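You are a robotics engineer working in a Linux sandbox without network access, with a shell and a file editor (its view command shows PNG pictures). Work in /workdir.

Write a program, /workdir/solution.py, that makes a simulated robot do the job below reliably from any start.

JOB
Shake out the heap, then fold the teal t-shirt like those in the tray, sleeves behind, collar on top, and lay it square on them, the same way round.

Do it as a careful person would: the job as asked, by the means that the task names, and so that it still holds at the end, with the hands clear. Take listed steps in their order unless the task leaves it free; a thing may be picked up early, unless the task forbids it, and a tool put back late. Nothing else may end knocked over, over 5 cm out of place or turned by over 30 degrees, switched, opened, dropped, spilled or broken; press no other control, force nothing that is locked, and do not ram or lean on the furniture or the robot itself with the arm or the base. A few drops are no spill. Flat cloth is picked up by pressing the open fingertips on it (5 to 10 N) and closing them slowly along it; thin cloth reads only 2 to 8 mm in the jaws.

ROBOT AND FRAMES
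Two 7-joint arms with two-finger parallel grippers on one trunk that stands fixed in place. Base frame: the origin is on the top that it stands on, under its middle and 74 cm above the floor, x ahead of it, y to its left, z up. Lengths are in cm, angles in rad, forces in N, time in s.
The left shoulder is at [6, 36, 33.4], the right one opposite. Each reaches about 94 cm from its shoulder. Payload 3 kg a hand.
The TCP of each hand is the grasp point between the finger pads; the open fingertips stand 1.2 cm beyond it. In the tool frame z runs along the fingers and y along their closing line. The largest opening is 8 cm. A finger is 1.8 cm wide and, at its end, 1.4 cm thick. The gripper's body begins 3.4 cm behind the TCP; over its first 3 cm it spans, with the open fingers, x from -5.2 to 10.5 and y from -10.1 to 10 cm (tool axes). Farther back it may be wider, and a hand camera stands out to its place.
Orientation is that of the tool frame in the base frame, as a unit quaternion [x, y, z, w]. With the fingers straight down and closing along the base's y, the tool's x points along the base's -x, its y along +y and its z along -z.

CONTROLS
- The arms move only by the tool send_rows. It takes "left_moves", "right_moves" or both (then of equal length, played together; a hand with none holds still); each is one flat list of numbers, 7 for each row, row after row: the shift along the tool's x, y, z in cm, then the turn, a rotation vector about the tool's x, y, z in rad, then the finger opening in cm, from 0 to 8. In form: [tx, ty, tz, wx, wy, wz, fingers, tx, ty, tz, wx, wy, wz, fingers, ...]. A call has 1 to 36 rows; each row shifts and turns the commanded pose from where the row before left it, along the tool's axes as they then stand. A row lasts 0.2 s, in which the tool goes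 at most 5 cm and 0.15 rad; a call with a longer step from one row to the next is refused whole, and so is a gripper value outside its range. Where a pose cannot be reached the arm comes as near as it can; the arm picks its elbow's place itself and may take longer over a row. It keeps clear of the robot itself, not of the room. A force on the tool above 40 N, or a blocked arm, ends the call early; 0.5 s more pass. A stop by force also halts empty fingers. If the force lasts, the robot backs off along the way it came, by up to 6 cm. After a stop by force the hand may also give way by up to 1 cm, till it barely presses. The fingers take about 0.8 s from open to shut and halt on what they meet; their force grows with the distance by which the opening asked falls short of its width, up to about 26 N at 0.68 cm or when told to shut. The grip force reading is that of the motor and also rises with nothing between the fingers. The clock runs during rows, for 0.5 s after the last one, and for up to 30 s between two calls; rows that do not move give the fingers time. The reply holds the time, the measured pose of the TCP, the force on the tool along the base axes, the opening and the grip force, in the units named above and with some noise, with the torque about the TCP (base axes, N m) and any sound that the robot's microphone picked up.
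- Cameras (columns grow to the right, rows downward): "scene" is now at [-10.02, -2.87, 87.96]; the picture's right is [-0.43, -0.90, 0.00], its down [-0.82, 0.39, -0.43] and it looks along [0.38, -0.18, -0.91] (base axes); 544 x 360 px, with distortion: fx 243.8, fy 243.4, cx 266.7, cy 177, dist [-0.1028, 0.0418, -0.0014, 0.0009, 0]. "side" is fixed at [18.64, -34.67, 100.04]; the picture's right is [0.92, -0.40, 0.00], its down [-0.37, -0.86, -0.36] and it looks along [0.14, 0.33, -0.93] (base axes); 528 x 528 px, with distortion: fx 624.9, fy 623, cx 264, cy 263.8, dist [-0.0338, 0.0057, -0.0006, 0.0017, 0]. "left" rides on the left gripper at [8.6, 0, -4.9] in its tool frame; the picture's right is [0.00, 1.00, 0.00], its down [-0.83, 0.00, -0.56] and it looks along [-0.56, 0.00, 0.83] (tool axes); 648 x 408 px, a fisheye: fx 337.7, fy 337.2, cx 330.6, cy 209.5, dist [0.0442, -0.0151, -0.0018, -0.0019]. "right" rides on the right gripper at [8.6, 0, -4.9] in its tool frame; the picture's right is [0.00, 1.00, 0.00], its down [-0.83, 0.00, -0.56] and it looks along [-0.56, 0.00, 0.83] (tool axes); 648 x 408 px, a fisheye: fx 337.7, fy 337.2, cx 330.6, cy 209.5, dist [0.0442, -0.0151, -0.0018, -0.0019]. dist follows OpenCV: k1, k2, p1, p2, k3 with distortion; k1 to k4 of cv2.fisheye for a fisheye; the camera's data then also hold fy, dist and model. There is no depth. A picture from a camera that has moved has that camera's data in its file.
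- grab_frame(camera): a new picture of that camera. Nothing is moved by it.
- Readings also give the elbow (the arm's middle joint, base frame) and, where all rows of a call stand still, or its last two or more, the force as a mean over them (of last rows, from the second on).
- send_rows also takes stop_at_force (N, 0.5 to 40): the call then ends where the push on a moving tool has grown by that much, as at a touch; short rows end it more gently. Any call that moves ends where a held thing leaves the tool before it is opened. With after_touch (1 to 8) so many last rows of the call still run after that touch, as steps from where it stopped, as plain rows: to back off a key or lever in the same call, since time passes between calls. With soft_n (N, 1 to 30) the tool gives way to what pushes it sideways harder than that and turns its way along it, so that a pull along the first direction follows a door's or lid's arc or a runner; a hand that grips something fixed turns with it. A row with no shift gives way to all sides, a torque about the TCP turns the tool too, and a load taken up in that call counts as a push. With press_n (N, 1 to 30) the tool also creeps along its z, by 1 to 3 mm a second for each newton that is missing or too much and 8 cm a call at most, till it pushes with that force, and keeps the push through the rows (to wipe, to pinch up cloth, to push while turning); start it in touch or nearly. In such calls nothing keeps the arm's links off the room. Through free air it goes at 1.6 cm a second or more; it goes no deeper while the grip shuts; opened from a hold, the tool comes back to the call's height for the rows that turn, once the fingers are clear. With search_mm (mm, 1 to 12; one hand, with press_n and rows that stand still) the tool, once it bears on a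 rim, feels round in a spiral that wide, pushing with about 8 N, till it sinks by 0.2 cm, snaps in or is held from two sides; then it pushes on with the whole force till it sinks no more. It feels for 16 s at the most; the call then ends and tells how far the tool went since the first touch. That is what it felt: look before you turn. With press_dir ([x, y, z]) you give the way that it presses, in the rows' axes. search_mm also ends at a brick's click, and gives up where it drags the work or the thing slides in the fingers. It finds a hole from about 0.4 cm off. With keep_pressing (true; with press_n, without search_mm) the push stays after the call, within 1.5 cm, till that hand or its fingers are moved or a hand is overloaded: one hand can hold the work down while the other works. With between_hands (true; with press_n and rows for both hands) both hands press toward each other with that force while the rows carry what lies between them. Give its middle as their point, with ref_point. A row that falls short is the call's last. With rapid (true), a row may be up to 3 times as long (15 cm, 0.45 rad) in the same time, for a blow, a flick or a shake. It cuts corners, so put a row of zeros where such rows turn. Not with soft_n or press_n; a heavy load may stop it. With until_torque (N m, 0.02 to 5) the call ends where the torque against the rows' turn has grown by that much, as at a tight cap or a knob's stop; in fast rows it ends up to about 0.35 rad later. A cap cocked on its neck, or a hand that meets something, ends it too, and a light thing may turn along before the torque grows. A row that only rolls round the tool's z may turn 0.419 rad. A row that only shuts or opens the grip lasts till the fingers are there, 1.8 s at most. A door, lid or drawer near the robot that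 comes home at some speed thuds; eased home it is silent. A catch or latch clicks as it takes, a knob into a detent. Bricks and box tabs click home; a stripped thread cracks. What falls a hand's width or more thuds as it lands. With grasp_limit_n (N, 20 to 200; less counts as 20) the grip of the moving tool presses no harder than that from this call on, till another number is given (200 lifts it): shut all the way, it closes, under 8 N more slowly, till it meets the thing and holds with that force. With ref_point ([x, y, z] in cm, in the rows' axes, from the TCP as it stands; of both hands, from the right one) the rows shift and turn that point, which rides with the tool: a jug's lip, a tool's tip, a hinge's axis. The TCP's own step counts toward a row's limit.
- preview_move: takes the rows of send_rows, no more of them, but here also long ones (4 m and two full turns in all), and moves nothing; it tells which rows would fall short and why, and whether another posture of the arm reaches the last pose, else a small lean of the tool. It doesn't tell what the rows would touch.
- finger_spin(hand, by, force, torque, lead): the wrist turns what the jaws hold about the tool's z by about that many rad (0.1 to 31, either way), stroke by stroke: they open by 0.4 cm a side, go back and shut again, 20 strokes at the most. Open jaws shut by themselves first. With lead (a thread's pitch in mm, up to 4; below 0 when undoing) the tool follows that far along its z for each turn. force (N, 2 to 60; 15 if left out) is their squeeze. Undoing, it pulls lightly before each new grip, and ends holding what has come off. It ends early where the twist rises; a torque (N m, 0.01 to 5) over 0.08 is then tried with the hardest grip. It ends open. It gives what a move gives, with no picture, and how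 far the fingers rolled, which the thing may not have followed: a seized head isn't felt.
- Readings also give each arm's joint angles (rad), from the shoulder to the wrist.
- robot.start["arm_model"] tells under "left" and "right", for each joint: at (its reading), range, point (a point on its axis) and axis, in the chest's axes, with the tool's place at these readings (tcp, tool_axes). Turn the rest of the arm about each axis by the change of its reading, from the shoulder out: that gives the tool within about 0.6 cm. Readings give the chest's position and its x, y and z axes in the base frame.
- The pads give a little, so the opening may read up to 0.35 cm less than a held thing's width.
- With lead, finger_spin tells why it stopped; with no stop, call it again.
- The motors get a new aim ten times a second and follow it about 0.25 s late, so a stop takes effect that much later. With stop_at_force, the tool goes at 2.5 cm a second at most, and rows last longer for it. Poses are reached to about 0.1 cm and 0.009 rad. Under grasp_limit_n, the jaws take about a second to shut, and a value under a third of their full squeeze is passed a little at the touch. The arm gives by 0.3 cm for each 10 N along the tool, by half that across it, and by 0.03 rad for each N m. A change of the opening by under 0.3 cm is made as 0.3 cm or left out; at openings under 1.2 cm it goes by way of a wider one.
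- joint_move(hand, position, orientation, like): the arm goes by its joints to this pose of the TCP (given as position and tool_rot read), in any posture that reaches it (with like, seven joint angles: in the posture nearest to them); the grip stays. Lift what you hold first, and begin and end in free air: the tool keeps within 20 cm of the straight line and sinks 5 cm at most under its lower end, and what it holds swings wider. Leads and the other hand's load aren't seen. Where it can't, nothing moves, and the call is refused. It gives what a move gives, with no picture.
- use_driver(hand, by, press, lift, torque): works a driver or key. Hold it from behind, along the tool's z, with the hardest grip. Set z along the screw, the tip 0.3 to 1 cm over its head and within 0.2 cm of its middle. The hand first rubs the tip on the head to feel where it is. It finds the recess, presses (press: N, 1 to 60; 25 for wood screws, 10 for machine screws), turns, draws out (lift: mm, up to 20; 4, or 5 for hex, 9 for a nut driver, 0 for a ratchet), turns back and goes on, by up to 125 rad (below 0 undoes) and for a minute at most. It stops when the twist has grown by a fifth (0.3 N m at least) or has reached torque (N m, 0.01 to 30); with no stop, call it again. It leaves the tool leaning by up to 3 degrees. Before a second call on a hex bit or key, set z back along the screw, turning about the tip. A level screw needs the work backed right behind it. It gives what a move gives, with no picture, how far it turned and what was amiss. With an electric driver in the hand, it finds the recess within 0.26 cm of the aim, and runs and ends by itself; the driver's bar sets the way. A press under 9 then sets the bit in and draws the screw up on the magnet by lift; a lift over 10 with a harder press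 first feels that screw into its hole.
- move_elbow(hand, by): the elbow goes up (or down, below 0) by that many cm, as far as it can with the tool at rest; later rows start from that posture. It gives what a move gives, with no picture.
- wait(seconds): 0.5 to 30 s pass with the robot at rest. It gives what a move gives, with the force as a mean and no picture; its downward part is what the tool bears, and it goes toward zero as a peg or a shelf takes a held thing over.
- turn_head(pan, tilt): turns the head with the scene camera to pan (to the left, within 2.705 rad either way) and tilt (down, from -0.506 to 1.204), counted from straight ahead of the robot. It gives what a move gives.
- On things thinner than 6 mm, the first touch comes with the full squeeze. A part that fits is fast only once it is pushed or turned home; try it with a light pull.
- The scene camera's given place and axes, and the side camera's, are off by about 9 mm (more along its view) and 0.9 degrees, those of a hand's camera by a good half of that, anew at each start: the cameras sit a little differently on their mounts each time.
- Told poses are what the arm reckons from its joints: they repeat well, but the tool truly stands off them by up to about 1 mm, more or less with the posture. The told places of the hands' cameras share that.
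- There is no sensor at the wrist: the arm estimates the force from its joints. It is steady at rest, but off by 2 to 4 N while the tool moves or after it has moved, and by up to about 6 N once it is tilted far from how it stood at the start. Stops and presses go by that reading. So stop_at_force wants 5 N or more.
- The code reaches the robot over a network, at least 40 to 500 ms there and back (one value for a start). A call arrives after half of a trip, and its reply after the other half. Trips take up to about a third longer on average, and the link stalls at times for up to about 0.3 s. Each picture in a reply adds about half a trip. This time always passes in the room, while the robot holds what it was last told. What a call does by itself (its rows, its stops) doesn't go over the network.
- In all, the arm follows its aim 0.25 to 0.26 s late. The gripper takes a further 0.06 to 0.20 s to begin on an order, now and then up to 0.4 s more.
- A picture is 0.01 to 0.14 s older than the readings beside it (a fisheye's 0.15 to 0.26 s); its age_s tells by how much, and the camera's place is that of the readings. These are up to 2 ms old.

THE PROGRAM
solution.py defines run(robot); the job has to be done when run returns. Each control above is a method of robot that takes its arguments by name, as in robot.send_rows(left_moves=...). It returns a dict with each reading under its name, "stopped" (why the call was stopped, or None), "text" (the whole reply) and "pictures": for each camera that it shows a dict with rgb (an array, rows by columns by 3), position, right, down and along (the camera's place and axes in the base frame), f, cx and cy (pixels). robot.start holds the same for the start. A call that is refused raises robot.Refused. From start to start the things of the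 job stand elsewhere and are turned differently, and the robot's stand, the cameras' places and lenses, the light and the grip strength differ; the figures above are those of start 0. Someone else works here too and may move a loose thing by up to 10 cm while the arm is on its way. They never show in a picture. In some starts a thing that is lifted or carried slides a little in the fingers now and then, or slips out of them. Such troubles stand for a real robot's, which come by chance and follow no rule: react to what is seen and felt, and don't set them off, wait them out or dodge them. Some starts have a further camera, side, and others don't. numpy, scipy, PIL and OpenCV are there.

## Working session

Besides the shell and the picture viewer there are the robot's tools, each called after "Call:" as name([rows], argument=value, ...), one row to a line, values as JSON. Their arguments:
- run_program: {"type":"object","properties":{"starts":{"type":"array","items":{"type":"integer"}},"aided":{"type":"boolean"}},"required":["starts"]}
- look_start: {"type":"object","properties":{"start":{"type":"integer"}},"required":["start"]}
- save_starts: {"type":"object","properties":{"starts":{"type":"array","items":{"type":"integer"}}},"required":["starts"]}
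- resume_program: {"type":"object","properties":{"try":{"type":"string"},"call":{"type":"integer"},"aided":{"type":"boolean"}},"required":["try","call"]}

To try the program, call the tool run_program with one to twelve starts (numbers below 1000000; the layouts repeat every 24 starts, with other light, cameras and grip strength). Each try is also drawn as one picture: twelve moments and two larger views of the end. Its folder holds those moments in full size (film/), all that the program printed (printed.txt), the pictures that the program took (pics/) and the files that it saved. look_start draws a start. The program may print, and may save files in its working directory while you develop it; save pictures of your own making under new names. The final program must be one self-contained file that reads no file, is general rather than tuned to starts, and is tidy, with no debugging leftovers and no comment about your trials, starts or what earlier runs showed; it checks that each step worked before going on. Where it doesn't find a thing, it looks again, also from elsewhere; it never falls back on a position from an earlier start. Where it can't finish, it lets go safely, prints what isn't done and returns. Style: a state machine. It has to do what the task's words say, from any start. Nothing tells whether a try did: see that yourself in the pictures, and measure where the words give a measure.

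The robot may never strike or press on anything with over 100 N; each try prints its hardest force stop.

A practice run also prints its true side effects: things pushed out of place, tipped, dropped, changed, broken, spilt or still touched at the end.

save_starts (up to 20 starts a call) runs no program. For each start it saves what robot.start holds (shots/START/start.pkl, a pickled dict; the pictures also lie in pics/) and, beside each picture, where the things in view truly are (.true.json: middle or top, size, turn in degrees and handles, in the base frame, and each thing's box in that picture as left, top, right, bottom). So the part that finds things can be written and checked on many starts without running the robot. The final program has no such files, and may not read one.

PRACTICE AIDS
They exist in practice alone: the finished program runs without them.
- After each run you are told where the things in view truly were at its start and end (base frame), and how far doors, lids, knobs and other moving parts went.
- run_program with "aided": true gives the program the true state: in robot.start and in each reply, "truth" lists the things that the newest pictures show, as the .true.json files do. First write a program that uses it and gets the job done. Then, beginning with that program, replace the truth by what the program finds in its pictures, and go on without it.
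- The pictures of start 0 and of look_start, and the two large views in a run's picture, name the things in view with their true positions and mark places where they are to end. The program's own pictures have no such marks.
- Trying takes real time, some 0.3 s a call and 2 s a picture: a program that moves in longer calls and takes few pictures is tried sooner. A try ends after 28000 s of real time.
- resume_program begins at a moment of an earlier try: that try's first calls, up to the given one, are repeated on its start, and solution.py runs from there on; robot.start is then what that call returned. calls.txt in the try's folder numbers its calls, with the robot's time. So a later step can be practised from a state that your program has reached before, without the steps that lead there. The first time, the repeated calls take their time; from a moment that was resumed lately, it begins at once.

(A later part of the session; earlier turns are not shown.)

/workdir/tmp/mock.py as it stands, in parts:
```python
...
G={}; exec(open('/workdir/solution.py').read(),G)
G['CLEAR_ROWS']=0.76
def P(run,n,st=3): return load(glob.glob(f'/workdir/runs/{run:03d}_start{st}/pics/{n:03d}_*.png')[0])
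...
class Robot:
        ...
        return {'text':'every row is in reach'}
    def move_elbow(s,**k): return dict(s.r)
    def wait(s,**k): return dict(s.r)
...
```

```bash
cd /workdir/tmp && python3 - <<'EOF'
s=open('mock.py').read()
s=s.replace("    def move_elbow(s,**k)","""    def joint_move(s,hand,position,orientation,like):
        s.r[hand+'_position']=position; s.r[hand+'_tool_rot']=orientation; s.r['clock']=round(s.r['clock']+3,1); return dict(s.r)
    def move_elbow(s,**k)""")
s=s.replace("G['CLEAR_ROWS']=0.76","G['CLEAR_ROWS']=0.76; G['TIME_LIMIT']=330")
open('mock.py','w').write(s)
EOF
python3 mock.py 2>&1 | cut -c1-200 | head -120
```

```text
Not done: the shirt does not lie folded on the pile (the shirt is neither on the table nor on the pile).
[STATE survey] t=0.0 real=0 L [53.95, -3.55, 26.84, -0.0, 0.0, 0.0] gap=8.01 F=[0.0, 0.0, 0.0] R [41.12, -47.72, 35.71, 0.0, 0.0, 0.0] gap=8.01 F=[0.0, 0.0, 0.0]
pile [42.71, 38.5] -12.54 [17.2, 21.26] 353.4 [2.95, -0.69]
calibrate [-0.0, 0.0, -0.0] [-0.0, -0.0, 0.0] [45.55, 37.83, 3.98] [-0.0, 0.0, -0.0, 0.0, -0.0, 0.0, -0.0, 0.0, -0.0, 0.0]
pile [42.71, 38.5] -12.54 [17.21, 21.26] 353.56 [2.94, -0.69]
lane -4.27
[STATE shake_out] t=24.0 real=1 L [39.73, -16.27, 46.93, 0.0, -0.43, 0.0] gap=8.01 F=[0.0, 0.0, 0.0] R [44.0, -48.0, 28.0, 0.6, 0.0, 0.0] gap=8.01 F=[0.0, 0.0, 0.0]
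[pinched] t=31.4 real=1 L [20.05, -7.8, 2.2, -1.76, -0.0, -0.0] gap=0.4 F=[0.0, 0.0, 0.0] R [44.0, -48.0, 28.0, 0.6, 0.0, 0.0] gap=8.01 F=[0.0, 0.0, 0.0]
[STATE hang] t=31.4 real=1 L [20.05, -7.8, 2.2, -1.76, -0.0, -0.0] gap=0.4 F=[0.0, 0.0, 0.0] R [44.0, -48.0, 28.0, 0.6, 0.0, 0.0] gap=8.01 F=[0.0, 0.0, 0.0]
[STATE take_end] t=42.2 real=1 L [44.0, 16.0, 10.0, -1.57, 0.0, -0.0] gap=0.4 F=[0.0, 0.0, 0.0] R [44.0, -48.0, 28.0, 0.6, 0.0, 0.0] gap=8.01 F=[0.0, 0.0, 0.0]
tail [22.77, -20.88] [0.48, 0.88]
[pinched] t=52.8 real=1 L [44.0, 16.0, 10.0, -1.57, 0.0, -0.0] gap=0.4 F=[0.0, 0.0, 0.0] R [23.63, -19.3, 2.2, 1.05, -0.12, -0.22] gap=0.4 F=[0.0, 0.0, 0.0]
[STATE open_out] t=52.8 real=1 L [44.0, 16.0, 10.0, -1.57, 0.0, -0.0] gap=0.4 F=[0.0, 0.0, 0.0] R [23.63, -19.3, 2.2, 1.05, -0.12, -0.22] gap=0.4 F=[0.0, 0.0, 0.0]
[up] t=59.8 real=1 L [50.0, 17.61, 43.0, -1.57, 0.0, 0.0] gap=0.4 F=[0.0, 0.0, 0.0] R [50.0, -26.15, 43.0, 1.57, -0.0, -0.0] gap=0.4 F=[0.0, 0.0, 0.0]
[laid] t=65.0 real=1 L [28.7, 17.61, 3.0, -1.57, 0.0, 0.0] gap=0.4 F=[0.0, 0.0, 0.0] R [28.7, -26.15, 3.0, 1.57, -0.25, -0.0] gap=0.4 F=[0.0, 0.0, 0.0]
[STATE inspect] t=67.8 real=1 L [31.7, 17.61, 14.0, -1.57, 0.0, 0.0] gap=3.5 F=[0.0, 0.0, 0.0] R [31.7, -26.15, 14.0, 1.57, -0.25, -0.0] gap=3.5 F=[0.0, 0.0, 0.0]
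inspect area 984.36 cut False hem [43.66, -24.26] 104.43 1.1 motif 0.0 edge 62.4
[STATE take_corners] t=73.8 real=1 L [46.65, -4.27, 52.17, -0.0, -0.39, 0.0] gap=3.5 F=[0.0, 0.0, 0.0] R [44.0, -48.0, 28.0, 0.6, 0.0, 0.0] gap=3.5 F=[0.0, 0.0, 0.0]
[pinched] t=84.2 real=1 L [28.73, 14.75, 2.2, -0.91, 0.0, -0.0] gap=0.4 F=[0.0, 0.0, 0.0] R [55.79, -20.13, 2.2, 2.23, -0.0, 0.0] gap=0.4 F=[0.0, 0.0, 0.0]
[STATE lay_out] t=84.2 real=1 L [28.73, 14.75, 2.2, -0.91, 0.0, -0.0] gap=0.4 F=[0.0, 0.0, 0.0] R [55.79, -20.13, 2.2, 2.23, -0.0, 0.0] gap=0.4 F=[0.0, 0.0, 0.0]
[up] t=90.2 real=1 L [50.0, 18.23, 43.0, -1.57, 0.0, -0.0] gap=0.4 F=[0.0, 0.0, 0.0] R [50.0, -27.52, 43.0, 1.57, -0.0, 0.0] gap=0.4 F=[0.0, 0.0, 0.0]
[laid] t=96.6 real=1 L [57.5, 18.23, 3.0, -1.57, -0.0, 0.0] gap=0.4 F=[0.0, 0.0, 0.0] R [57.5, -27.52, 3.0, 1.57, 0.0, 0.0] gap=0.4 F=[0.0, 0.0, 0.0]
[STATE inspect] t=99.4 real=1 L [57.5, 18.23, 14.0, -1.57, -0.0, 0.0] gap=3.5 F=[0.0, 0.0, 0.0] R [57.5, -27.52, 14.0, 1.57, 0.0, 0.0] gap=3.5 F=[0.0, 0.0, 0.0]
inspect area 1105.8 cut False hem [29.66, -4.37] -2.4 0.27 motif 0.0 edge 62.4
tips [[24.8, 27.8], [22.48, 32.79]]
[STATE draw_flat] t=105.4 real=1 L [46.65, -4.27, 52.17, -0.0, -0.39, 0.0] gap=3.5 F=[0.0, 0.0, 0.0] R [44.0, -48.0, 28.0, 0.6, 0.0, 0.0] gap=3.5 F=[0.0, 0.0, 0.0]
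[pinched] t=115.8 real=1 L [31.9, 8.7, 2.2, -1.61, -0.0, -0.0] gap=0.4 F=[0.0, 0.0, 0.0] R [30.77, -18.57, 2.2, 1.53, 0.0, 0.0] gap=0.4 F=[0.0, 0.0, 0.0]
[STATE inspect] t=123.5 real=1 L [25.0, 8.64, 13.8, -1.57, 0.0, -0.0] gap=3.0 F=[0.0, 0.0, 0.0] R [25.0, -18.66, 13.8, 1.57, -0.25, -0.1] gap=3.0 F=[0.0, 0.0, 0.0]
inspect area 1409.8 cut False hem [21.27, -4.6] -1.28 0.27 motif 0.0 edge 62.4
tips [[24.33, 31.65], [23.95, 32.91]]
neck 0.52 40.67 0.53
[STATE fold_left] t=129.5 real=1 L [46.65, -4.27, 52.17, -0.0, -0.39, 0.0] gap=3.0 F=[0.0, 0.0, 0.0] R [44.0, -48.0, 28.0, 0.6, 0.0, 0.0] gap=3.0 F=[0.0, 0.0, 0.0]
side 1 [22.42, 30.96]
[pinched] t=139.9 real=1 L [52.43, 17.53, 2.2, -0.01, 0.0, -0.0] gap=0.4 F=[0.0, 0.0, 0.0] R [23.4, 9.78, 2.2, -0.01, 0.0, -0.0] gap=0.4 F=[0.0, 0.0, 0.0]
[STATE fold_right] t=146.6 real=1 L [52.19, -7.81, 13.8, -0.01, 0.0, -0.0] gap=3.0 F=[0.0, 0.0, 0.0] R [23.31, -0.01, 13.8, -0.01, 0.0, -0.0] gap=3.0 F=[0.0, 0.0, 0.0]
half [0.91, 0.49] 2.18 0.45 10.14
side -1 [16.54, 35.12]
[pinched] t=163.0 real=1 L [24.59, -18.46, 2.2, 0.03, 0.0, 0.0] gap=0.4 F=[0.0, 0.0, 0.0] R [57.76, -19.64, 2.2, 0.03, 0.0, 0.0] gap=0.4 F=[0.0, 0.0, 0.0]
[STATE fold_hem] t=168.5 real=1 L [24.31, -8.67, 13.8, 0.03, 0.0, 0.0] gap=3.0 F=[0.0, 0.0, 0.0] R [57.37, -6.08, 13.8, 0.03, 0.0, 0.0] gap=3.0 F=[0.0, 0.0, 0.0]
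measure [21.6, -6.29] 0.0 width 19.6 length 43.45 out 0.23
[pinched] t=185.3 real=2 L [23.77, 1.52, 2.6, -1.57, 0.0, -0.0] gap=0.4 F=[0.0, 0.0, 0.0] R [23.83, -14.09, 2.6, 1.58, 0.0, -0.05] gap=0.4 F=[0.0, 0.0, 0.0]
[landed] t=189.8 real=2 L [60.95, 1.67, 4.2, -1.57, -0.3, -0.0] gap=0.4 F=[0.0, 0.0, 0.0] R [61.01, -13.93, 4.2, 1.58, -0.3, 0.0] gap=0.4 F=[0.0, 0.0, 0.0]
[STATE stack] t=192.6 real=2 L [60.95, 1.67, 15.2, -1.57, -0.3, -0.0] gap=3.5 F=[0.0, 0.0, 0.0] R [61.01, -13.93, 15.2, 1.58, -0.3, 0.0] gap=3.5 F=[0.0, 0.0, 0.0]
pile [42.71, 38.5] -12.54 [17.21, 21.26] 353.56 [2.94, -0.69]
measure [38.39, -6.62] 0.0 width 19.7 length 21.99 out 0.51
[pinched] t=212.4 real=2 L [40.37, 1.24, 3.0, -1.57, 0.0, -0.0] gap=0.4 F=[0.0, 0.0, 0.0] R [40.41, -14.46, 3.0, 1.57, -0.0, 0.0] gap=0.4 F=[0.0, 0.0, 0.0]
[stacked] t=223.7 real=2 L [52.81, 44.29, 8.08, -1.79, -0.0, 0.0] gap=0.4 F=[0.0, 0.0, 0.0] R [49.4, 28.97, 8.08, 1.35, -0.0, 0.05] gap=0.4 F=[0.0, 0.0, 0.0]
[STATE check] t=226.7 real=2 L [54.08, 44.01, 16.88, -1.79, -0.0, 0.0] gap=3.5 F=[0.0, 0.0, 0.0] R [50.67, 28.68, 16.88, 1.35, 0.05, 0.05] gap=3.5 F=[0.0, 0.0, 0.0]
check [-8.45, -10.31] [8.23, 9.91] 314.84 20.32 print 0.0 -0.12 -0.02 overhang -0.16
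SETBACK the shirt is neither on the table nor on the pile
[STATE recover] t=235.7 real=2 L [48.45, 38.5, 33.93, 0.0, -0.43, 0.0] gap=3.5 F=[0.0, 0.0, 0.0] R [44.0, -48.0, 28.0, 0.6, 0.0, 0.0] gap=3.5 F=[0.0, 0.0, 0.0]
[STATE inspect] t=235.7 real=2 L [48.45, 38.5, 33.93, 0.0, -0.43, 0.0] gap=3.5 F=[0.0, 0.0, 0.0] R [44.0, -48.0, 28.0, 0.6, 0.0, 0.0] gap=3.5 F=[0.0, 0.0, 0.0]
inspect area 1409.8 cut False hem [21.27, -4.6] -1.28 0.27 motif 0.0 edge 62.4
tips [[24.33, 31.65], [23.95, 32.91]]
neck 0.52 40.67 0.53
[STATE fold_left] t=238.7 real=2 L [46.65, -4.27, 52.17, -0.0, -0.39, 0.0] gap=3.5 F=[0.0, 0.0, 0.0] R [44.0, -48.0, 28.0, 0.6, 0.0, 0.0] gap=3.5 F=[0.0, 0.0, 0.0]
side 1 [22.02, 30.96]
[pinched] t=249.1 real=2 L [52.43, 17.13, 2.2, -0.01, 0.0, -0.0] gap=0.4 F=[0.0, 0.0, 0.0] R [23.8, 9.37, 2.2, -0.01, 0.0, -0.0] gap=0.4 F=[0.0, 0.0, 0.0]
[STATE fold_right] t=255.8 real=2 L [52.2, -7.41, 13.8, -0.01, 0.0, -0.0] gap=3.0 F=[0.0, 0.0, 0.0] R [23.71, 0.39, 13.8, -0.01, 0.0, -0.0] gap=3.0 F=[0.0, 0.0, 0.0]
half [0.91, 0.49] 2.18 0.45 10.14
side -1 [16.54, 35.12]
[pinched] t=272.2 real=2 L [24.59, -18.46, 2.2, 0.03, 0.0, 0.0] gap=0.4 F=[0.0, 0.0, 0.0] R [57.76, -19.64, 2.2, 0.03, 0.0, 0.0] gap=0.4 F=[0.0, 0.0, 0.0]
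[STATE fold_hem] t=277.7 real=2 L [24.31, -8.67, 13.8, 0.03, 0.0, 0.0] gap=3.0 F=[0.0, 0.0, 0.0] R [57.37, -6.08, 13.8, 0.03, 0.0, 0.0] gap=3.0 F=[0.0, 0.0, 0.0]
measure [21.6, -6.29] 0.0 width 19.6 length 43.45 out 0.23
[pinched] t=294.5 real=2 L [23.77, 1.52, 2.6, -1.57, 0.0, -0.0] gap=0.4 F=[0.0, 0.0, 0.0] R [23.83, -14.09, 2.6, 1.58, 0.0, -0.05] gap=0.4 F=[0.0, 0.0, 0.0]
[landed] t=299.0 real=2 L [60.95, 1.67, 4.2, -1.57, -0.3, -0.0] gap=0.4 F=[0.0, 0.0, 0.0] R [61.01, -13.93, 4.2, 1.58, -0.3, 0.0] gap=0.4 F=[0.0, 0.0, 0.0]
[STATE stack] t=301.8 real=2 L [60.95, 1.67, 15.2, -1.57, -0.3, -0.0] gap=3.5 F=[0.0, 0.0, 0.0] R [61.01, -13.93, 15.2, 1.58, -0.3, 0.0] gap=3.5 F=[0.0, 0.0, 0.0]
pile [42.71, 38.5] -12.54 [17.21, 21.26] 353.56 [2.94, -0.69]
measure [38.39, -6.62] 0.0 width 19.7 length 21.99 out 0.51
[pinched] t=321.6 real=2 L [40.37, 1.24, 3.0, -1.57, 0.0, -0.0] gap=0.4 F=[0.0, 0.0, 0.0] R [40.41, -14.46, 3.0, 1.57, -0.0, 0.0] gap=0.4 F=[0.0, 0.0, 0.0]
[stacked] t=332.9 real=2 L [52.81, 44.29, 8.08, -1.79, -0.0, 0.0] gap=0.4 F=[0.0, 0.0, 0.0] R [49.4, 28.97, 8.08, 1.35, -0.0, 0.05] gap=0.4 F=[0.0, 0.0, 0.0]
[STATE withdraw] t=335.9 real=3 L [54.08, 44.01, 16.88, -1.79, -0.0, 0.0] gap=3.5 F=[0.0, 0.0, 0.0] R [50.67, 28.68, 16.88, 1.35, 0.05, 0.05] gap=3.5 F=[0.0, 0.0, 0.0]

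2.512106418609619
```

Call:
run_program(starts=[12,13,15,19,20,21,23,0,1,3,5,7], aided=true)

```text
start 12: the program crashed; ended at 5 s after 3 calls; force stops 0; side effects: none; picture: runs/034_start12/film.png
truly, at the start (base frame, cm): teal t-shirt middle [23.7, -21.4, 3.2], its own corners (two of the hem, then the upper outer ends) [[31.4, -19.3, 0.1], [24.4, -21.6, 0.1], [16.9, -12.7, 0.1], [30.6, -27.8, 0.1]], the middle of its top edge [15.0, -20.8, 0.5], 21% lying open
truly, at the end (base frame, cm): teal t-shirt middle [23.7, -21.4, 3.2], its own corners (two of the hem, then the upper outer ends) [[31.4, -19.3, 0.1], [24.4, -21.6, 0.1], [16.9, -12.7, 0.1], [30.6, -27.8, 0.1]], the middle of its top edge [15.0, -20.8, 0.5], 21% lying open; folded teal t-shirt middle [47.8, 41.5, 3.5], turned 102.0 degrees; folded teal t-shirt middle [46.8, 40.3, 1.4], turned 99.0 degrees; t-shirt tray middle [47.4, 41.0, 1.2], turned 100.0 degrees
Traceback (most recent call last):
  File "solution.py", line 1016, in run
    state = job.step(state)
  File "solution.py", line 998, in step
    return state()
  File "solution.py", line 663, in survey
    self.find_pile(np.array([45.0, 36.0]))
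    ~~~~~~~~~~~~~~^^^^^^^^^^^^^^^^^^^^^^^^
  File "solution.py", line 648, in find_pile
    view = self.look(target, height, self.pile_top - 0.7)
  File "solution.py", line 601, in look
    return self.view("left", plane)
           ~~~~~~~~~^^^^^^^^^^^^^^^
  File "solution.py", line 596, in view
    if np.linalg.norm(np.subtract(before, reply[side + "_position"])) > 0.05: log("unsettled", np.subtract(before, reply[side + "_position"]))  #D
                                          ~~~~~^^^^^^^^^^^^^^^^^^^^
KeyError: 'left_position'

start 13: the program crashed; ended at 4 s after 3 calls; force stops 0; side effects: none; picture: runs/034_start13/film.png
truly, at the start (base frame, cm): teal t-shirt middle [31.6, -21.0, 3.2], its own corners (two of the hem, then the upper outer ends) [[38.9, -17.9, 0.1], [32.4, -21.1, 0.1], [23.7, -13.3, 0.1], [39.4, -26.4, 0.1]], the middle of its top edge [22.9, -21.6, 0.5], 21% lying open
truly, at the end (base frame, cm): teal t-shirt middle [31.6, -21.0, 3.2], its own corners (two of the hem, then the upper outer ends) [[38.9, -17.9, 0.1], [32.4, -21.1, 0.1], [23.7, -13.3, 0.1], [39.4, -26.4, 0.1]], the middle of its top edge [22.9, -21.6, 0.5], 21% lying open; folded teal t-shirt middle [45.7, 40.0, 3.5], turned 93.0 degrees; folded teal t-shirt middle [44.6, 39.4, 1.4], turned 90.0 degrees; t-shirt tray middle [45.2, 39.5, 1.2], turned 92.0 degrees
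Traceback (most recent call last):
  File "solution.py", line 1016, in run
    state = job.step(state)
  File "solution.py", line 998, in step
    return state()
  File "solution.py", line 663, in survey
    self.find_pile(np.array([45.0, 36.0]))
    ~~~~~~~~~~~~~~^^^^^^^^^^^^^^^^^^^^^^^^
  File "solution.py", line 648, in find_pile
    view = self.look(target, height, self.pile_top - 0.7)
  File "solution.py", line 601, in look
    return self.view("left", plane)
           ~~~~~~~~~^^^^^^^^^^^^^^^
  File "solution.py", line 596, in view
    if np.linalg.norm(np.subtract(before, reply[side + "_position"])) > 0.05: log("unsettled", np.subtract(before, reply[side + "_position"]))  #D
                                          ~~~~~^^^^^^^^^^^^^^^^^^^^
KeyError: 'left_position'

start 15: the program crashed; ended at 4 s after 3 calls; force stops 0; side effects: none; picture: runs/034_start15/film.png
truly, at the start (base frame, cm): teal t-shirt middle [30.5, -32.7, 3.2], its own corners (two of the hem, then the upper outer ends) [[38.1, -30.5, 0.1], [31.3, -32.9, 0.1], [23.5, -24.2, 0.1], [37.6, -38.9, 0.1]], the middle of its top edge [21.8, -32.3, 0.5], 21% lying open
truly, at the end (base frame, cm): teal t-shirt middle [30.5, -32.7, 3.2], its own corners (two of the hem, then the upper outer ends) [[38.1, -30.5, 0.1], [31.3, -32.9, 0.1], [23.5, -24.2, 0.1], [37.6, -38.9, 0.1]], the middle of its top edge [21.8, -32.3, 0.5], 21% lying open; folded teal t-shirt middle [50.5, 36.2, 3.5], turned 99.0 degrees; folded teal t-shirt middle [49.4, 35.1, 1.4], turned 97.0 degrees; t-shirt tray middle [50.1, 35.7, 1.2], turned 98.0 degrees
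Traceback (most recent call last):
  File "solution.py", line 1016, in run
    state = job.step(state)
  File "solution.py", line 998, in step
    return state()
  File "solution.py", line 663, in survey
    self.find_pile(np.array([45.0, 36.0]))
    ~~~~~~~~~~~~~~^^^^^^^^^^^^^^^^^^^^^^^^
  File "solution.py", line 648, in find_pile
    view = self.look(target, height, self.pile_top - 0.7)
  File "solution.py", line 601, in look
    return self.view("left", plane)
           ~~~~~~~~~^^^^^^^^^^^^^^^
  File "solution.py", line 596, in view
    if np.linalg.norm(np.subtract(before, reply[side + "_position"])) > 0.05: log("unsettled", np.subtract(before, reply[side + "_position"]))  #D
                                          ~~~~~^^^^^^^^^^^^^^^^^^^^
KeyError: 'left_position'

start 19: the program crashed; ended at 4 s after 3 calls; force stops 0; side effects: none; picture: runs/034_start19/film.png
truly, at the start (base frame, cm): teal t-shirt middle [25.7, -31.2, 3.2], its own corners (two of the hem, then the upper outer ends) [[33.2, -33.7, 0.1], [26.2, -31.7, 0.1], [24.7, -20.2, 0.1], [27.9, -40.3, 0.1]], the middle of its top edge [18.7, -25.9, 0.5], 21% lying open
truly, at the end (base frame, cm): teal t-shirt middle [25.7, -31.2, 3.2], its own corners (two of the hem, then the upper outer ends) [[33.2, -33.7, 0.1], [26.2, -31.7, 0.1], [24.7, -20.2, 0.1], [27.9, -40.3, 0.1]], the middle of its top edge [18.7, -25.9, 0.5], 21% lying open; folded teal t-shirt middle [50.0, 33.9, 3.5], turned 94.0 degrees; folded teal t-shirt middle [48.8, 33.3, 1.4], turned 91.0 degrees; t-shirt tray middle [49.5, 33.5, 1.2], turned 93.0 degrees
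Traceback (most recent call last):
  File "solution.py", line 1016, in run
    state = job.step(state)
  File "solution.py", line 998, in step
    return state()
  File "solution.py", line 663, in survey
    self.find_pile(np.array([45.0, 36.0]))
    ~~~~~~~~~~~~~~^^^^^^^^^^^^^^^^^^^^^^^^
  File "solution.py", line 648, in find_pile
    view = self.look(target, height, self.pile_top - 0.7)
  File "solution.py", line 601, in look
    return self.view("left", plane)
           ~~~~~~~~~^^^^^^^^^^^^^^^
  File "solution.py", line 596, in view
    if np.linalg.norm(np.subtract(before, reply[side + "_position"])) > 0.05: log("unsettled", np.subtract(before, reply[side + "_position"]))  #D
                                          ~~~~~^^^^^^^^^^^^^^^^^^^^
KeyError: 'left_position'

start 20: the program crashed; ended at 5 s after 3 calls; force stops 0; side effects: none; picture: runs/034_start20/film.png
truly, at the start (base frame, cm): teal t-shirt middle [24.4, -27.0, 3.2], its own corners (two of the hem, then the upper outer ends) [[31.9, -29.8, 0.1], [24.9, -27.6, 0.1], [23.9, -16.0, 0.1], [26.3, -36.3, 0.1]], the middle of its top edge [17.7, -21.5, 0.5], 20% lying open
truly, at the end (base frame, cm): teal t-shirt middle [24.4, -27.0, 3.2], its own corners (two of the hem, then the upper outer ends) [[31.9, -29.8, 0.1], [24.9, -27.6, 0.1], [23.9, -16.0, 0.1], [26.3, -36.3, 0.1]], the middle of its top edge [17.7, -21.5, 0.5], 20% lying open; folded teal t-shirt middle [38.5, 40.7, 3.5], turned 96.0 degrees; folded teal t-shirt middle [37.3, 39.9, 1.4], turned 93.0 degrees; t-shirt tray middle [38.1, 40.2, 1.2], turned 94.0 degrees
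Traceback (most recent call last):
  File "solution.py", line 1016, in run
    state = job.step(state)
  File "solution.py", line 998, in step
    return state()
  File "solution.py", line 663, in survey
    self.find_pile(np.array([45.0, 36.0]))
    ~~~~~~~~~~~~~~^^^^^^^^^^^^^^^^^^^^^^^^
  File "solution.py", line 648, in find_pile
    view = self.look(target, height, self.pile_top - 0.7)
  File "solution.py", line 601, in look
    return self.view("left", plane)
           ~~~~~~~~~^^^^^^^^^^^^^^^
  File "solution.py", line 596, in view
    if np.linalg.norm(np.subtract(before, reply[side + "_position"])) > 0.05: log("unsettled", np.subtract(before, reply[side + "_position"]))  #D
                                          ~~~~~^^^^^^^^^^^^^^^^^^^^
KeyError: 'left_position'

start 21: the program crashed; ended at 5 s after 3 calls; force stops 0; side effects: none; picture: runs/034_start21/film.png
truly, at the start (base frame, cm): teal t-shirt middle [20.7, -18.4, 3.2], its own corners (two of the hem, then the upper outer ends) [[28.6, -17.7, 0.1], [21.4, -18.8, 0.1], [15.4, -8.8, 0.1], [26.5, -25.9, 0.1]], the middle of its top edge [12.3, -16.5, 0.5], 21% lying open
truly, at the end (base frame, cm): teal t-shirt middle [20.7, -18.4, 3.2], its own corners (two of the hem, then the upper outer ends) [[28.6, -17.7, 0.1], [21.4, -18.8, 0.1], [15.4, -8.8, 0.1], [26.5, -25.9, 0.1]], the middle of its top edge [12.3, -16.5, 0.5], 21% lying open; folded teal t-shirt middle [41.9, 39.4, 3.5], turned 83.0 degrees; folded teal t-shirt middle [40.9, 39.8, 1.4], turned 80.0 degrees; t-shirt tray middle [41.3, 39.0, 1.2], turned 82.0 degrees
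Traceback (most recent call last):
  File "solution.py", line 1016, in run
    state = job.step(state)
  File "solution.py", line 998, in step
    return state()
  File "solution.py", line 663, in survey
    self.find_pile(np.array([45.0, 36.0]))
    ~~~~~~~~~~~~~~^^^^^^^^^^^^^^^^^^^^^^^^
  File "solution.py", line 648, in find_pile
    view = self.look(target, height, self.pile_top - 0.7)
  File "solution.py", line 601, in look
    return self.view("left", plane)
           ~~~~~~~~~^^^^^^^^^^^^^^^
  File "solution.py", line 596, in view
    if np.linalg.norm(np.subtract(before, reply[side + "_position"])) > 0.05: log("unsettled", np.subtract(before, reply[side + "_position"]))  #D
                                          ~~~~~^^^^^^^^^^^^^^^^^^^^
KeyError: 'left_position'

start 23: the program crashed; ended at 3 s after 3 calls; force stops 0; side effects: none; picture: runs/034_start23/film.png
truly, at the start (base frame, cm): teal t-shirt middle [30.9, -22.4, 3.2], its own corners (two of the hem, then the upper outer ends) [[38.7, -24.3, 0.1], [31.5, -22.9, 0.1], [29.1, -11.5, 0.1], [33.9, -31.4, 0.1]], the middle of its top edge [23.6, -17.8, 0.5], 21% lying open
truly, at the end (base frame, cm): teal t-shirt middle [30.9, -22.4, 3.2], its own corners (two of the hem, then the upper outer ends) [[38.7, -24.3, 0.1], [31.5, -22.9, 0.1], [29.1, -11.5, 0.1], [33.9, -31.4, 0.1]], the middle of its top edge [23.6, -17.8, 0.5], 21% lying open; folded teal t-shirt middle [42.8, 40.2, 3.5], turned 104.0 degrees; folded teal t-shirt middle [41.8, 38.9, 1.4], turned 102.0 degrees; t-shirt tray middle [42.4, 39.6, 1.2], turned 103.0 degrees
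Traceback (most recent call last):
  File "solution.py", line 1016, in run
    state = job.step(state)
  File "solution.py", line 998, in step
    return state()
  File "solution.py", line 663, in survey
    self.find_pile(np.array([45.0, 36.0]))
    ~~~~~~~~~~~~~~^^^^^^^^^^^^^^^^^^^^^^^^
  File "solution.py", line 648, in find_pile
    view = self.look(target, height, self.pile_top - 0.7)
  File "solution.py", line 601, in look
    return self.view("left", plane)
           ~~~~~~~~~^^^^^^^^^^^^^^^
  File "solution.py", line 596, in view
    if np.linalg.norm(np.subtract(before, reply[side + "_position"])) > 0.05: log("unsettled", np.subtract(before, reply[side + "_position"]))  #D
                                          ~~~~~^^^^^^^^^^^^^^^^^^^^
KeyError: 'left_position'

start 0: the program crashed; ended at 4 s after 3 calls; force stops 0; side effects: none; picture: runs/034_start0/film.png
truly, at the start (base frame, cm): teal t-shirt middle [24.9, -18.8, 3.2], its own corners (two of the hem, then the upper outer ends) [[32.8, -19.4, 0.1], [25.5, -19.2, 0.1], [21.3, -8.3, 0.1], [29.2, -27.2, 0.1]], the middle of its top edge [16.9, -15.4, 0.5], 21% lying open
truly, at the end (base frame, cm): teal t-shirt middle [24.9, -18.8, 3.2], its own corners (two of the hem, then the upper outer ends) [[32.8, -19.4, 0.1], [25.5, -19.2, 0.1], [21.3, -8.3, 0.1], [29.2, -27.2, 0.1]], the middle of its top edge [16.9, -15.4, 0.5], 21% lying open; folded teal t-shirt middle [40.9, 39.8, 3.5], turned 77.0 degrees; folded teal t-shirt middle [39.9, 39.9, 1.4], turned 75.0 degrees; t-shirt tray middle [40.3, 39.4, 1.2], turned 76.0 degrees
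Traceback (most recent call last):
  File "solution.py", line 1016, in run
    state = job.step(state)
  File "solution.py", line 998, in step
    return state()
  File "solution.py", line 663, in survey
    self.find_pile(np.array([45.0, 36.0]))
    ~~~~~~~~~~~~~~^^^^^^^^^^^^^^^^^^^^^^^^
  File "solution.py", line 648, in find_pile
    view = self.look(target, height, self.pile_top - 0.7)
  File "solution.py", line 601, in look
    return self.view("left", plane)
           ~~~~~~~~~^^^^^^^^^^^^^^^
  File "solution.py", line 596, in view
    if np.linalg.norm(np.subtract(before, reply[side + "_position"])) > 0.05: log("unsettled", np.subtract(before, reply[side + "_position"]))  #D
                                          ~~~~~^^^^^^^^^^^^^^^^^^^^
KeyError: 'left_position'

start 1: the program crashed; ended at 4 s after 3 calls; force stops 0; side effects: none; picture: runs/034_start1/film.png
truly, at the start (base frame, cm): teal t-shirt middle [21.2, -19.4, 3.2], its own corners (two of the hem, then the upper outer ends) [[29.1, -18.9, 0.1], [21.9, -19.8, 0.1], [16.2, -9.6, 0.1], [26.8, -27.1, 0.1]], the middle of its top edge [12.8, -17.2, 0.5], 21% lying open
truly, at the end (base frame, cm): teal t-shirt middle [21.2, -19.4, 3.2], its own corners (two of the hem, then the upper outer ends) [[29.1, -18.9, 0.1], [21.9, -19.8, 0.1], [16.2, -9.6, 0.1], [26.8, -27.1, 0.1]], the middle of its top edge [12.8, -17.2, 0.5], 21% lying open; folded teal t-shirt middle [44.3, 39.1, 3.5], turned 104.0 degrees; folded teal t-shirt middle [43.3, 37.8, 1.4], turned 102.0 degrees; t-shirt tray middle [43.9, 38.5, 1.2], turned 103.0 degrees
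Traceback (most recent call last):
  File "solution.py", line 1016, in run
    state = job.step(state)
  File "solution.py", line 998, in step
    return state()
  File "solution.py", line 663, in survey
    self.find_pile(np.array([45.0, 36.0]))
    ~~~~~~~~~~~~~~^^^^^^^^^^^^^^^^^^^^^^^^
  File "solution.py", line 648, in find_pile
    view = self.look(target, height, self.pile_top - 0.7)
  File "solution.py", line 601, in look
    return self.view("left", plane)
           ~~~~~~~~~^^^^^^^^^^^^^^^
  File "solution.py", line 596, in view
    if np.linalg.norm(np.subtract(before, reply[side + "_position"])) > 0.05: log("unsettled", np.subtract(before, reply[side + "_position"]))  #D
                                          ~~~~~^^^^^^^^^^^^^^^^^^^^
KeyError: 'left_position'

start 3: the program crashed; ended at 4 s after 3 calls; force stops 0; side effects: none; picture: runs/034_start3/film.png
truly, at the start (base frame, cm): teal t-shirt middle [23.1, -18.0, 3.2], its own corners (two of the hem, then the upper outer ends) [[31.0, -18.6, 0.1], [23.7, -18.4, 0.1], [19.6, -7.5, 0.1], [27.4, -26.4, 0.1]], the middle of its top edge [15.1, -14.6, 0.5], 20% lying open
truly, at the end (base frame, cm): teal t-shirt middle [23.1, -18.0, 3.2], its own corners (two of the hem, then the upper outer ends) [[31.0, -18.6, 0.1], [23.7, -18.4, 0.1], [19.6, -7.5, 0.1], [27.4, -26.4, 0.1]], the middle of its top edge [15.1, -14.6, 0.5], 20% lying open; folded teal t-shirt middle [42.4, 38.6, 3.5], turned 77.0 degrees; folded teal t-shirt middle [41.5, 38.7, 1.4], turned 75.0 degrees; t-shirt tray middle [41.8, 38.3, 1.2], turned 76.0 degrees
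Traceback (most recent call last):
  File "solution.py", line 1016, in run
    state = job.step(state)
  File "solution.py", line 998, in step
    return state()
  File "solution.py", line 663, in survey
    self.find_pile(np.array([45.0, 36.0]))
    ~~~~~~~~~~~~~~^^^^^^^^^^^^^^^^^^^^^^^^
  File "solution.py", line 648, in find_pile
    view = self.look(target, height, self.pile_top - 0.7)
  File "solution.py", line 601, in look
    return self.view("left", plane)
           ~~~~~~~~~^^^^^^^^^^^^^^^
  File "solution.py", line 596, in view
    if np.linalg.norm(np.subtract(before, reply[side + "_position"])) > 0.05: log("unsettled", np.subtract(before, reply[side + "_position"]))  #D
                                          ~~~~~^^^^^^^^^^^^^^^^^^^^
KeyError: 'left_position'

start 5: the program crashed; ended at 5 s after 3 calls; force stops 0; side effects: none; picture: runs/034_start5/film.png
truly, at the start (base frame, cm): teal t-shirt middle [27.4, -26.2, 3.2], its own corners (two of the hem, then the upper outer ends) [[35.3, -26.9, 0.1], [28.0, -26.6, 0.1], [23.9, -15.7, 0.1], [31.7, -34.6, 0.1]], the middle of its top edge [19.4, -22.7, 0.5], 20% lying open
truly, at the end (base frame, cm): teal t-shirt middle [27.4, -26.2, 3.2], its own corners (two of the hem, then the upper outer ends) [[35.3, -26.9, 0.1], [28.0, -26.6, 0.1], [23.9, -15.7, 0.1], [31.7, -34.6, 0.1]], the middle of its top edge [19.4, -22.7, 0.5], 20% lying open; folded teal t-shirt middle [41.0, 39.7, 3.5], turned 94.0 degrees; folded teal t-shirt middle [39.8, 39.1, 1.4], turned 91.0 degrees; t-shirt tray middle [40.5, 39.2, 1.2], turned 92.0 degrees
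Traceback (most recent call last):
  File "solution.py", line 1016, in run
    state = job.step(state)
  File "solution.py", line 998, in step
    return state()
  File "solution.py", line 663, in survey
    self.find_pile(np.array([45.0, 36.0]))
    ~~~~~~~~~~~~~~^^^^^^^^^^^^^^^^^^^^^^^^
  File "solution.py", line 648, in find_pile
    view = self.look(target, height, self.pile_top - 0.7)
  File "solution.py", line 601, in look
    return self.view("left", plane)
           ~~~~~~~~~^^^^^^^^^^^^^^^
  File "solution.py", line 596, in view
    if np.linalg.norm(np.subtract(before, reply[side + "_position"])) > 0.05: log("unsettled", np.subtract(before, reply[side + "_position"]))  #D
                                          ~~~~~^^^^^^^^^^^^^^^^^^^^
KeyError: 'left_position'

start 7: the program crashed; ended at 5 s after 3 calls; force stops 0; side effects: none; picture: runs/034_start7/film.png
truly, at the start (base frame, cm): teal t-shirt middle [30.0, -22.2, 3.2], its own corners (two of the hem, then the upper outer ends) [[37.7, -24.0, 0.1], [30.5, -22.7, 0.1], [28.0, -11.4, 0.1], [33.1, -31.1, 0.1]], the middle of its top edge [22.5, -17.6, 0.5], 21% lying open
truly, at the end (base frame, cm): teal t-shirt middle [30.0, -22.2, 3.2], its own corners (two of the hem, then the upper outer ends) [[37.7, -24.0, 0.1], [30.5, -22.7, 0.1], [28.0, -11.4, 0.1], [33.1, -31.1, 0.1]], the middle of its top edge [22.5, -17.6, 0.5], 21% lying open; folded teal t-shirt middle [47.2, 33.8, 3.5], turned 109.0 degrees; folded teal t-shirt middle [46.3, 32.8, 1.4], turned 106.0 degrees; t-shirt tray middle [46.8, 33.2, 1.2], turned 107.0 degrees
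Traceback (most recent call last):
  File "solution.py", line 1016, in run
    state = job.step(state)
  File "solution.py", line 998, in step
    return state()
  File "solution.py", line 663, in survey
    self.find_pile(np.array([45.0, 36.0]))
    ~~~~~~~~~~~~~~^^^^^^^^^^^^^^^^^^^^^^^^
  File "solution.py", line 648, in find_pile
    view = self.look(target, height, self.pile_top - 0.7)
  File "solution.py", line 601, in look
    return self.view("left", plane)
           ~~~~~~~~~^^^^^^^^^^^^^^^
  File "solution.py", line 596, in view
    if np.linalg.norm(np.subtract(before, reply[side + "_position"])) > 0.05: log("unsettled", np.subtract(before, reply[side + "_position"]))  #D
                                          ~~~~~^^^^^^^^^^^^^^^^^^^^
KeyError: 'left_position'
```

Call:
run_program(starts=[12,13,15,19,20,21,23,0,1,3,5,7], aided=true)

```text
start 12: the program ran to its end; ended at 472 s after 214 calls; force stops 0; side effects: none; picture: runs/035_start12/film.png
truly, at the start (base frame, cm): teal t-shirt middle [23.7, -21.4, 3.2], its own corners (two of the hem, then the upper outer ends) [[31.4, -19.3, 0.1], [24.4, -21.6, 0.1], [16.9, -12.7, 0.1], [30.6, -27.8, 0.1]], the middle of its top edge [15.0, -20.8, 0.5], 21% lying open
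truly, at the end (base frame, cm): teal t-shirt middle [35.9, -1.8, 2.1], its own corners (two of the hem, then the upper outer ends) [[44.5, -6.2, 0.2], [42.6, 2.6, 2.0], [35.0, -5.4, 0.7], [36.8, -0.8, 2.3]], the middle of its top edge [43.2, -3.3, 0.2], 22% lying open; folded teal t-shirt middle [47.8, 41.5, 3.5], turned 102.0 degrees; folded teal t-shirt middle [46.8, 40.3, 1.4], turned 99.0 degrees; t-shirt tray middle [47.4, 41.0, 1.2], turned 100.0 degrees
Not done: the shirt does not lie folded on the pile (stopped in row 17 (left hand): the arm was blocked (upper arm on something outside); the commanded pose is now the measured one).

start 13: the program ran to its end; ended at 279 s after 139 calls; force stops 0; side effects: none; picture: runs/035_start13/film.png
truly, at the start (base frame, cm): teal t-shirt middle [31.6, -21.0, 3.2], its own corners (two of the hem, then the upper outer ends) [[38.9, -17.9, 0.1], [32.4, -21.1, 0.1], [23.7, -13.3, 0.1], [39.4, -26.4, 0.1]], the middle of its top edge [22.9, -21.6, 0.5], 21% lying open
truly, at the end (base frame, cm): teal t-shirt middle [48.0, 40.0, 5.8], its own corners (two of the hem, then the upper outer ends) [[39.4, 32.1, 5.3], [38.9, 45.8, 5.4], [46.3, 37.8, 6.3], [44.0, 40.9, 5.0]], the middle of its top edge [36.4, 40.1, 4.7], 29% lying open; folded teal t-shirt middle [45.7, 40.0, 3.5], turned 93.0 degrees; folded teal t-shirt middle [44.6, 39.4, 1.4], turned 90.0 degrees; t-shirt tray middle [45.2, 39.5, 1.2], turned 92.0 degrees

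start 15: the program ran to its end; ended at 467 s after 233 calls; force stops 0; side effects: none; picture: runs/035_start15/film.png
truly, at the start (base frame, cm): teal t-shirt middle [30.5, -32.7, 3.2], its own corners (two of the hem, then the upper outer ends) [[38.1, -30.5, 0.1], [31.3, -32.9, 0.1], [23.5, -24.2, 0.1], [37.6, -38.9, 0.1]], the middle of its top edge [21.8, -32.3, 0.5], 21% lying open
truly, at the end (base frame, cm): teal t-shirt middle [57.1, -5.1, 1.0], its own corners (two of the hem, then the upper outer ends) [[59.6, 15.9, 3.5], [52.4, -1.3, 1.4], [59.1, -31.3, 2.0], [41.7, 7.6, 0.1]], the middle of its top edge [48.6, -17.7, 0.2], 46% lying open; folded teal t-shirt middle [50.5, 36.2, 3.5], turned 99.0 degrees; folded teal t-shirt middle [49.4, 35.1, 1.4], turned 97.0 degrees; t-shirt tray middle [50.1, 35.7, 1.2], turned 98.0 degrees
Not done: the shirt does not lie folded on the pile (the pinch caught no cloth).

start 19: the program ran to its end; ended at 470 s after 240 calls; force stops 0; side effects: none; picture: runs/035_start19/film.png
truly, at the start (base frame, cm): teal t-shirt middle [25.7, -31.2, 3.2], its own corners (two of the hem, then the upper outer ends) [[33.2, -33.7, 0.1], [26.2, -31.7, 0.1], [24.7, -20.2, 0.1], [27.9, -40.3, 0.1]], the middle of its top edge [18.7, -25.9, 0.5], 21% lying open
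truly, at the end (base frame, cm): teal t-shirt middle [53.3, -10.0, 0.6], its own corners (two of the hem, then the upper outer ends) [[38.5, 12.0, 0.2], [58.1, 12.8, 1.3], [67.2, -19.2, 1.0], [34.3, -19.3, 1.0]], the middle of its top edge [56.9, -29.5, 0.2], 74% lying open; folded teal t-shirt middle [50.0, 33.9, 3.5], turned 94.0 degrees; folded teal t-shirt middle [48.8, 33.3, 1.4], turned 91.0 degrees; t-shirt tray middle [49.5, 33.5, 1.2], turned 93.0 degrees
Not done: the shirt does not lie folded on the pile (no place to pinch is within reach).

start 20: the program ran to its end; ended at 472 s after 292 calls; force stops 1, the hardest at 40 N; side effects: shop tee on the floor; picture: runs/035_start20/film.png
truly, at the start (base frame, cm): teal t-shirt middle [24.4, -27.0, 3.2], its own corners (two of the hem, then the upper outer ends) [[31.9, -29.8, 0.1], [24.9, -27.6, 0.1], [23.9, -16.0, 0.1], [26.3, -36.3, 0.1]], the middle of its top edge [17.7, -21.5, 0.5], 20% lying open
truly, at the end (base frame, cm): teal t-shirt middle [59.9, -11.3, -72.7], its own corners (two of the hem, then the upper outer ends) [[70.3, 11.9, -73.1], [59.8, 1.6, -71.5], [51.8, -25.0, -73.5], [50.0, -14.2, -73.3]], the middle of its top edge [63.6, -27.8, -72.7], 40% lying open; folded teal t-shirt middle [38.5, 40.7, 3.5], turned 96.0 degrees; folded teal t-shirt middle [37.3, 39.9, 1.4], turned 93.0 degrees; t-shirt tray middle [38.1, 40.2, 1.2], turned 94.0 degrees
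Not done: the shirt does not lie folded on the pile (the shirt is neither on the table nor on the pile).

start 21: the program ran to its end; ended at 327 s after 144 calls; force stops 1, the hardest at 40 N; side effects: none; picture: runs/035_start21/film.png
truly, at the start (base frame, cm): teal t-shirt middle [20.7, -18.4, 3.2], its own corners (two of the hem, then the upper outer ends) [[28.6, -17.7, 0.1], [21.4, -18.8, 0.1], [15.4, -8.8, 0.1], [26.5, -25.9, 0.1]], the middle of its top edge [12.3, -16.5, 0.5], 21% lying open
truly, at the end (base frame, cm): teal t-shirt middle [44.0, 38.5, 6.0], its own corners (two of the hem, then the upper outer ends) [[34.2, 33.8, 5.3], [37.6, 45.8, 5.5], [41.1, 35.2, 6.9], [38.3, 41.7, 5.8]], the middle of its top edge [32.6, 39.4, 4.7], 29% lying open; folded teal t-shirt middle [41.9, 39.4, 3.5], turned 83.0 degrees; folded teal t-shirt middle [40.9, 39.8, 1.4], turned 80.0 degrees; t-shirt tray middle [41.3, 39.0, 1.2], turned 82.0 degrees

start 23: the program ran to its end; ended at 262 s after 135 calls; force stops 0; side effects: none; picture: runs/035_start23/film.png
truly, at the start (base frame, cm): teal t-shirt middle [30.9, -22.4, 3.2], its own corners (two of the hem, then the upper outer ends) [[38.7, -24.3, 0.1], [31.5, -22.9, 0.1], [29.1, -11.5, 0.1], [33.9, -31.4, 0.1]], the middle of its top edge [23.6, -17.8, 0.5], 21% lying open
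truly, at the end (base frame, cm): teal t-shirt middle [46.1, 40.7, 6.0], its own corners (two of the hem, then the upper outer ends) [[38.9, 32.8, 5.3], [37.3, 42.8, 6.0], [45.3, 36.1, 7.1], [43.1, 43.6, 5.6]], the middle of its top edge [35.4, 37.1, 4.7], 27% lying open; folded teal t-shirt middle [42.8, 40.2, 3.5], turned 104.0 degrees; folded teal t-shirt middle [41.8, 38.9, 1.4], turned 102.0 degrees; t-shirt tray middle [42.4, 39.6, 1.2], turned 103.0 degrees

start 0: the program ran to its end; ended at 389 s after 174 calls; force stops 4, the hardest at 40 N; side effects: none; picture: runs/035_start0/film.png
truly, at the start (base frame, cm): teal t-shirt middle [24.9, -18.8, 3.2], its own corners (two of the hem, then the upper outer ends) [[32.8, -19.4, 0.1], [25.5, -19.2, 0.1], [21.3, -8.3, 0.1], [29.2, -27.2, 0.1]], the middle of its top edge [16.9, -15.4, 0.5], 21% lying open
truly, at the end (base frame, cm): teal t-shirt middle [42.8, 39.6, 6.0], its own corners (two of the hem, then the upper outer ends) [[32.6, 33.5, 4.8], [37.5, 44.9, 6.1], [38.4, 40.3, 6.8], [39.9, 44.3, 6.1]], the middle of its top edge [32.2, 44.5, 4.7], 28% lying open; folded teal t-shirt middle [40.7, 39.9, 3.5], turned 77.0 degrees; folded teal t-shirt middle [39.8, 40.0, 1.4], turned 74.0 degrees; t-shirt tray middle [40.1, 39.6, 1.2], turned 76.0 degrees

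start 1: the program ran to its end; ended at 284 s after 147 calls; force stops 0; side effects: none; picture: runs/035_start1/film.png
truly, at the start (base frame, cm): teal t-shirt middle [21.2, -19.4, 3.2], its own corners (two of the hem, then the upper outer ends) [[29.1, -18.9, 0.1], [21.9, -19.8, 0.1], [16.2, -9.6, 0.1], [26.8, -27.1, 0.1]], the middle of its top edge [12.8, -17.2, 0.5], 21% lying open
truly, at the end (base frame, cm): teal t-shirt middle [47.8, 39.9, 5.8], its own corners (two of the hem, then the upper outer ends) [[39.1, 30.9, 5.8], [36.8, 43.4, 5.8], [47.4, 37.0, 6.8], [44.6, 42.4, 5.5]], the middle of its top edge [37.3, 37.1, 5.3], 27% lying open; folded teal t-shirt middle [44.3, 39.1, 3.5], turned 104.0 degrees; folded teal t-shirt middle [43.4, 37.8, 1.4], turned 102.0 degrees; t-shirt tray middle [44.0, 38.5, 1.2], turned 103.0 degrees

start 3: the program ran to its end; ended at 293 s after 135 calls; force stops 0; side effects: none; picture: runs/035_start3/film.png
truly, at the start (base frame, cm): teal t-shirt middle [23.1, -18.0, 3.2], its own corners (two of the hem, then the upper outer ends) [[31.0, -18.6, 0.1], [23.7, -18.4, 0.1], [19.6, -7.5, 0.1], [27.4, -26.4, 0.1]], the middle of its top edge [15.1, -14.6, 0.5], 20% lying open
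truly, at the end (base frame, cm): teal t-shirt middle [44.7, 37.9, 6.0], its own corners (two of the hem, then the upper outer ends) [[34.5, 34.3, 5.7], [38.3, 43.5, 4.9], [40.1, 35.8, 6.0], [43.3, 41.2, 5.7]], the middle of its top edge [33.5, 40.6, 4.7], 28% lying open; folded teal t-shirt middle [42.5, 38.6, 3.5], turned 77.0 degrees; folded teal t-shirt middle [41.5, 38.7, 1.4], turned 75.0 degrees; t-shirt tray middle [41.9, 38.3, 1.2], turned 76.0 degrees

start 5: the program ran to its end; ended at 302 s after 135 calls; force stops 0; side effects: none; picture: runs/035_start5/film.png
truly, at the start (base frame, cm): teal t-shirt middle [27.4, -26.2, 3.2], its own corners (two of the hem, then the upper outer ends) [[35.3, -26.9, 0.1], [28.0, -26.6, 0.1], [23.9, -15.7, 0.1], [31.7, -34.6, 0.1]], the middle of its top edge [19.4, -22.7, 0.5], 20% lying open
truly, at the end (base frame, cm): teal t-shirt middle [43.5, 40.1, 6.0], its own corners (two of the hem, then the upper outer ends) [[34.9, 32.9, 5.6], [35.9, 44.8, 5.7], [40.2, 38.6, 6.3], [40.0, 43.3, 5.4]], the middle of its top edge [32.1, 38.0, 4.7], 29% lying open; folded teal t-shirt middle [41.1, 39.7, 3.5], turned 94.0 degrees; folded teal t-shirt middle [39.9, 39.1, 1.4], turned 91.0 degrees; t-shirt tray middle [40.6, 39.2, 1.2], turned 92.0 degrees

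start 7: the program ran to its end; ended at 454 s after 236 calls; force stops 1, the hardest at 40 N; side effects: none; picture: runs/035_start7/film.png
truly, at the start (base frame, cm): teal t-shirt middle [30.0, -22.2, 3.2], its own corners (two of the hem, then the upper outer ends) [[37.7, -24.0, 0.1], [30.5, -22.7, 0.1], [28.0, -11.4, 0.1], [33.1, -31.1, 0.1]], the middle of its top edge [22.5, -17.6, 0.5], 21% lying open
truly, at the end (base frame, cm): teal t-shirt middle [42.0, -11.5, 0.7], its own corners (two of the hem, then the upper outer ends) [[22.8, -27.5, 0.4], [22.8, 3.9, 0.5], [50.6, 13.1, 1.3], [47.0, -33.9, 0.6]], the middle of its top edge [43.4, -10.0, 0.6], 69% lying open; folded teal t-shirt middle [47.2, 33.8, 3.5], turned 109.0 degrees; folded teal t-shirt middle [46.3, 32.8, 1.4], turned 106.0 degrees; t-shirt tray middle [46.8, 33.2, 1.2], turned 107.0 degrees
Not done: the shirt does not lie folded on the pile (the pinch was stopped).
```

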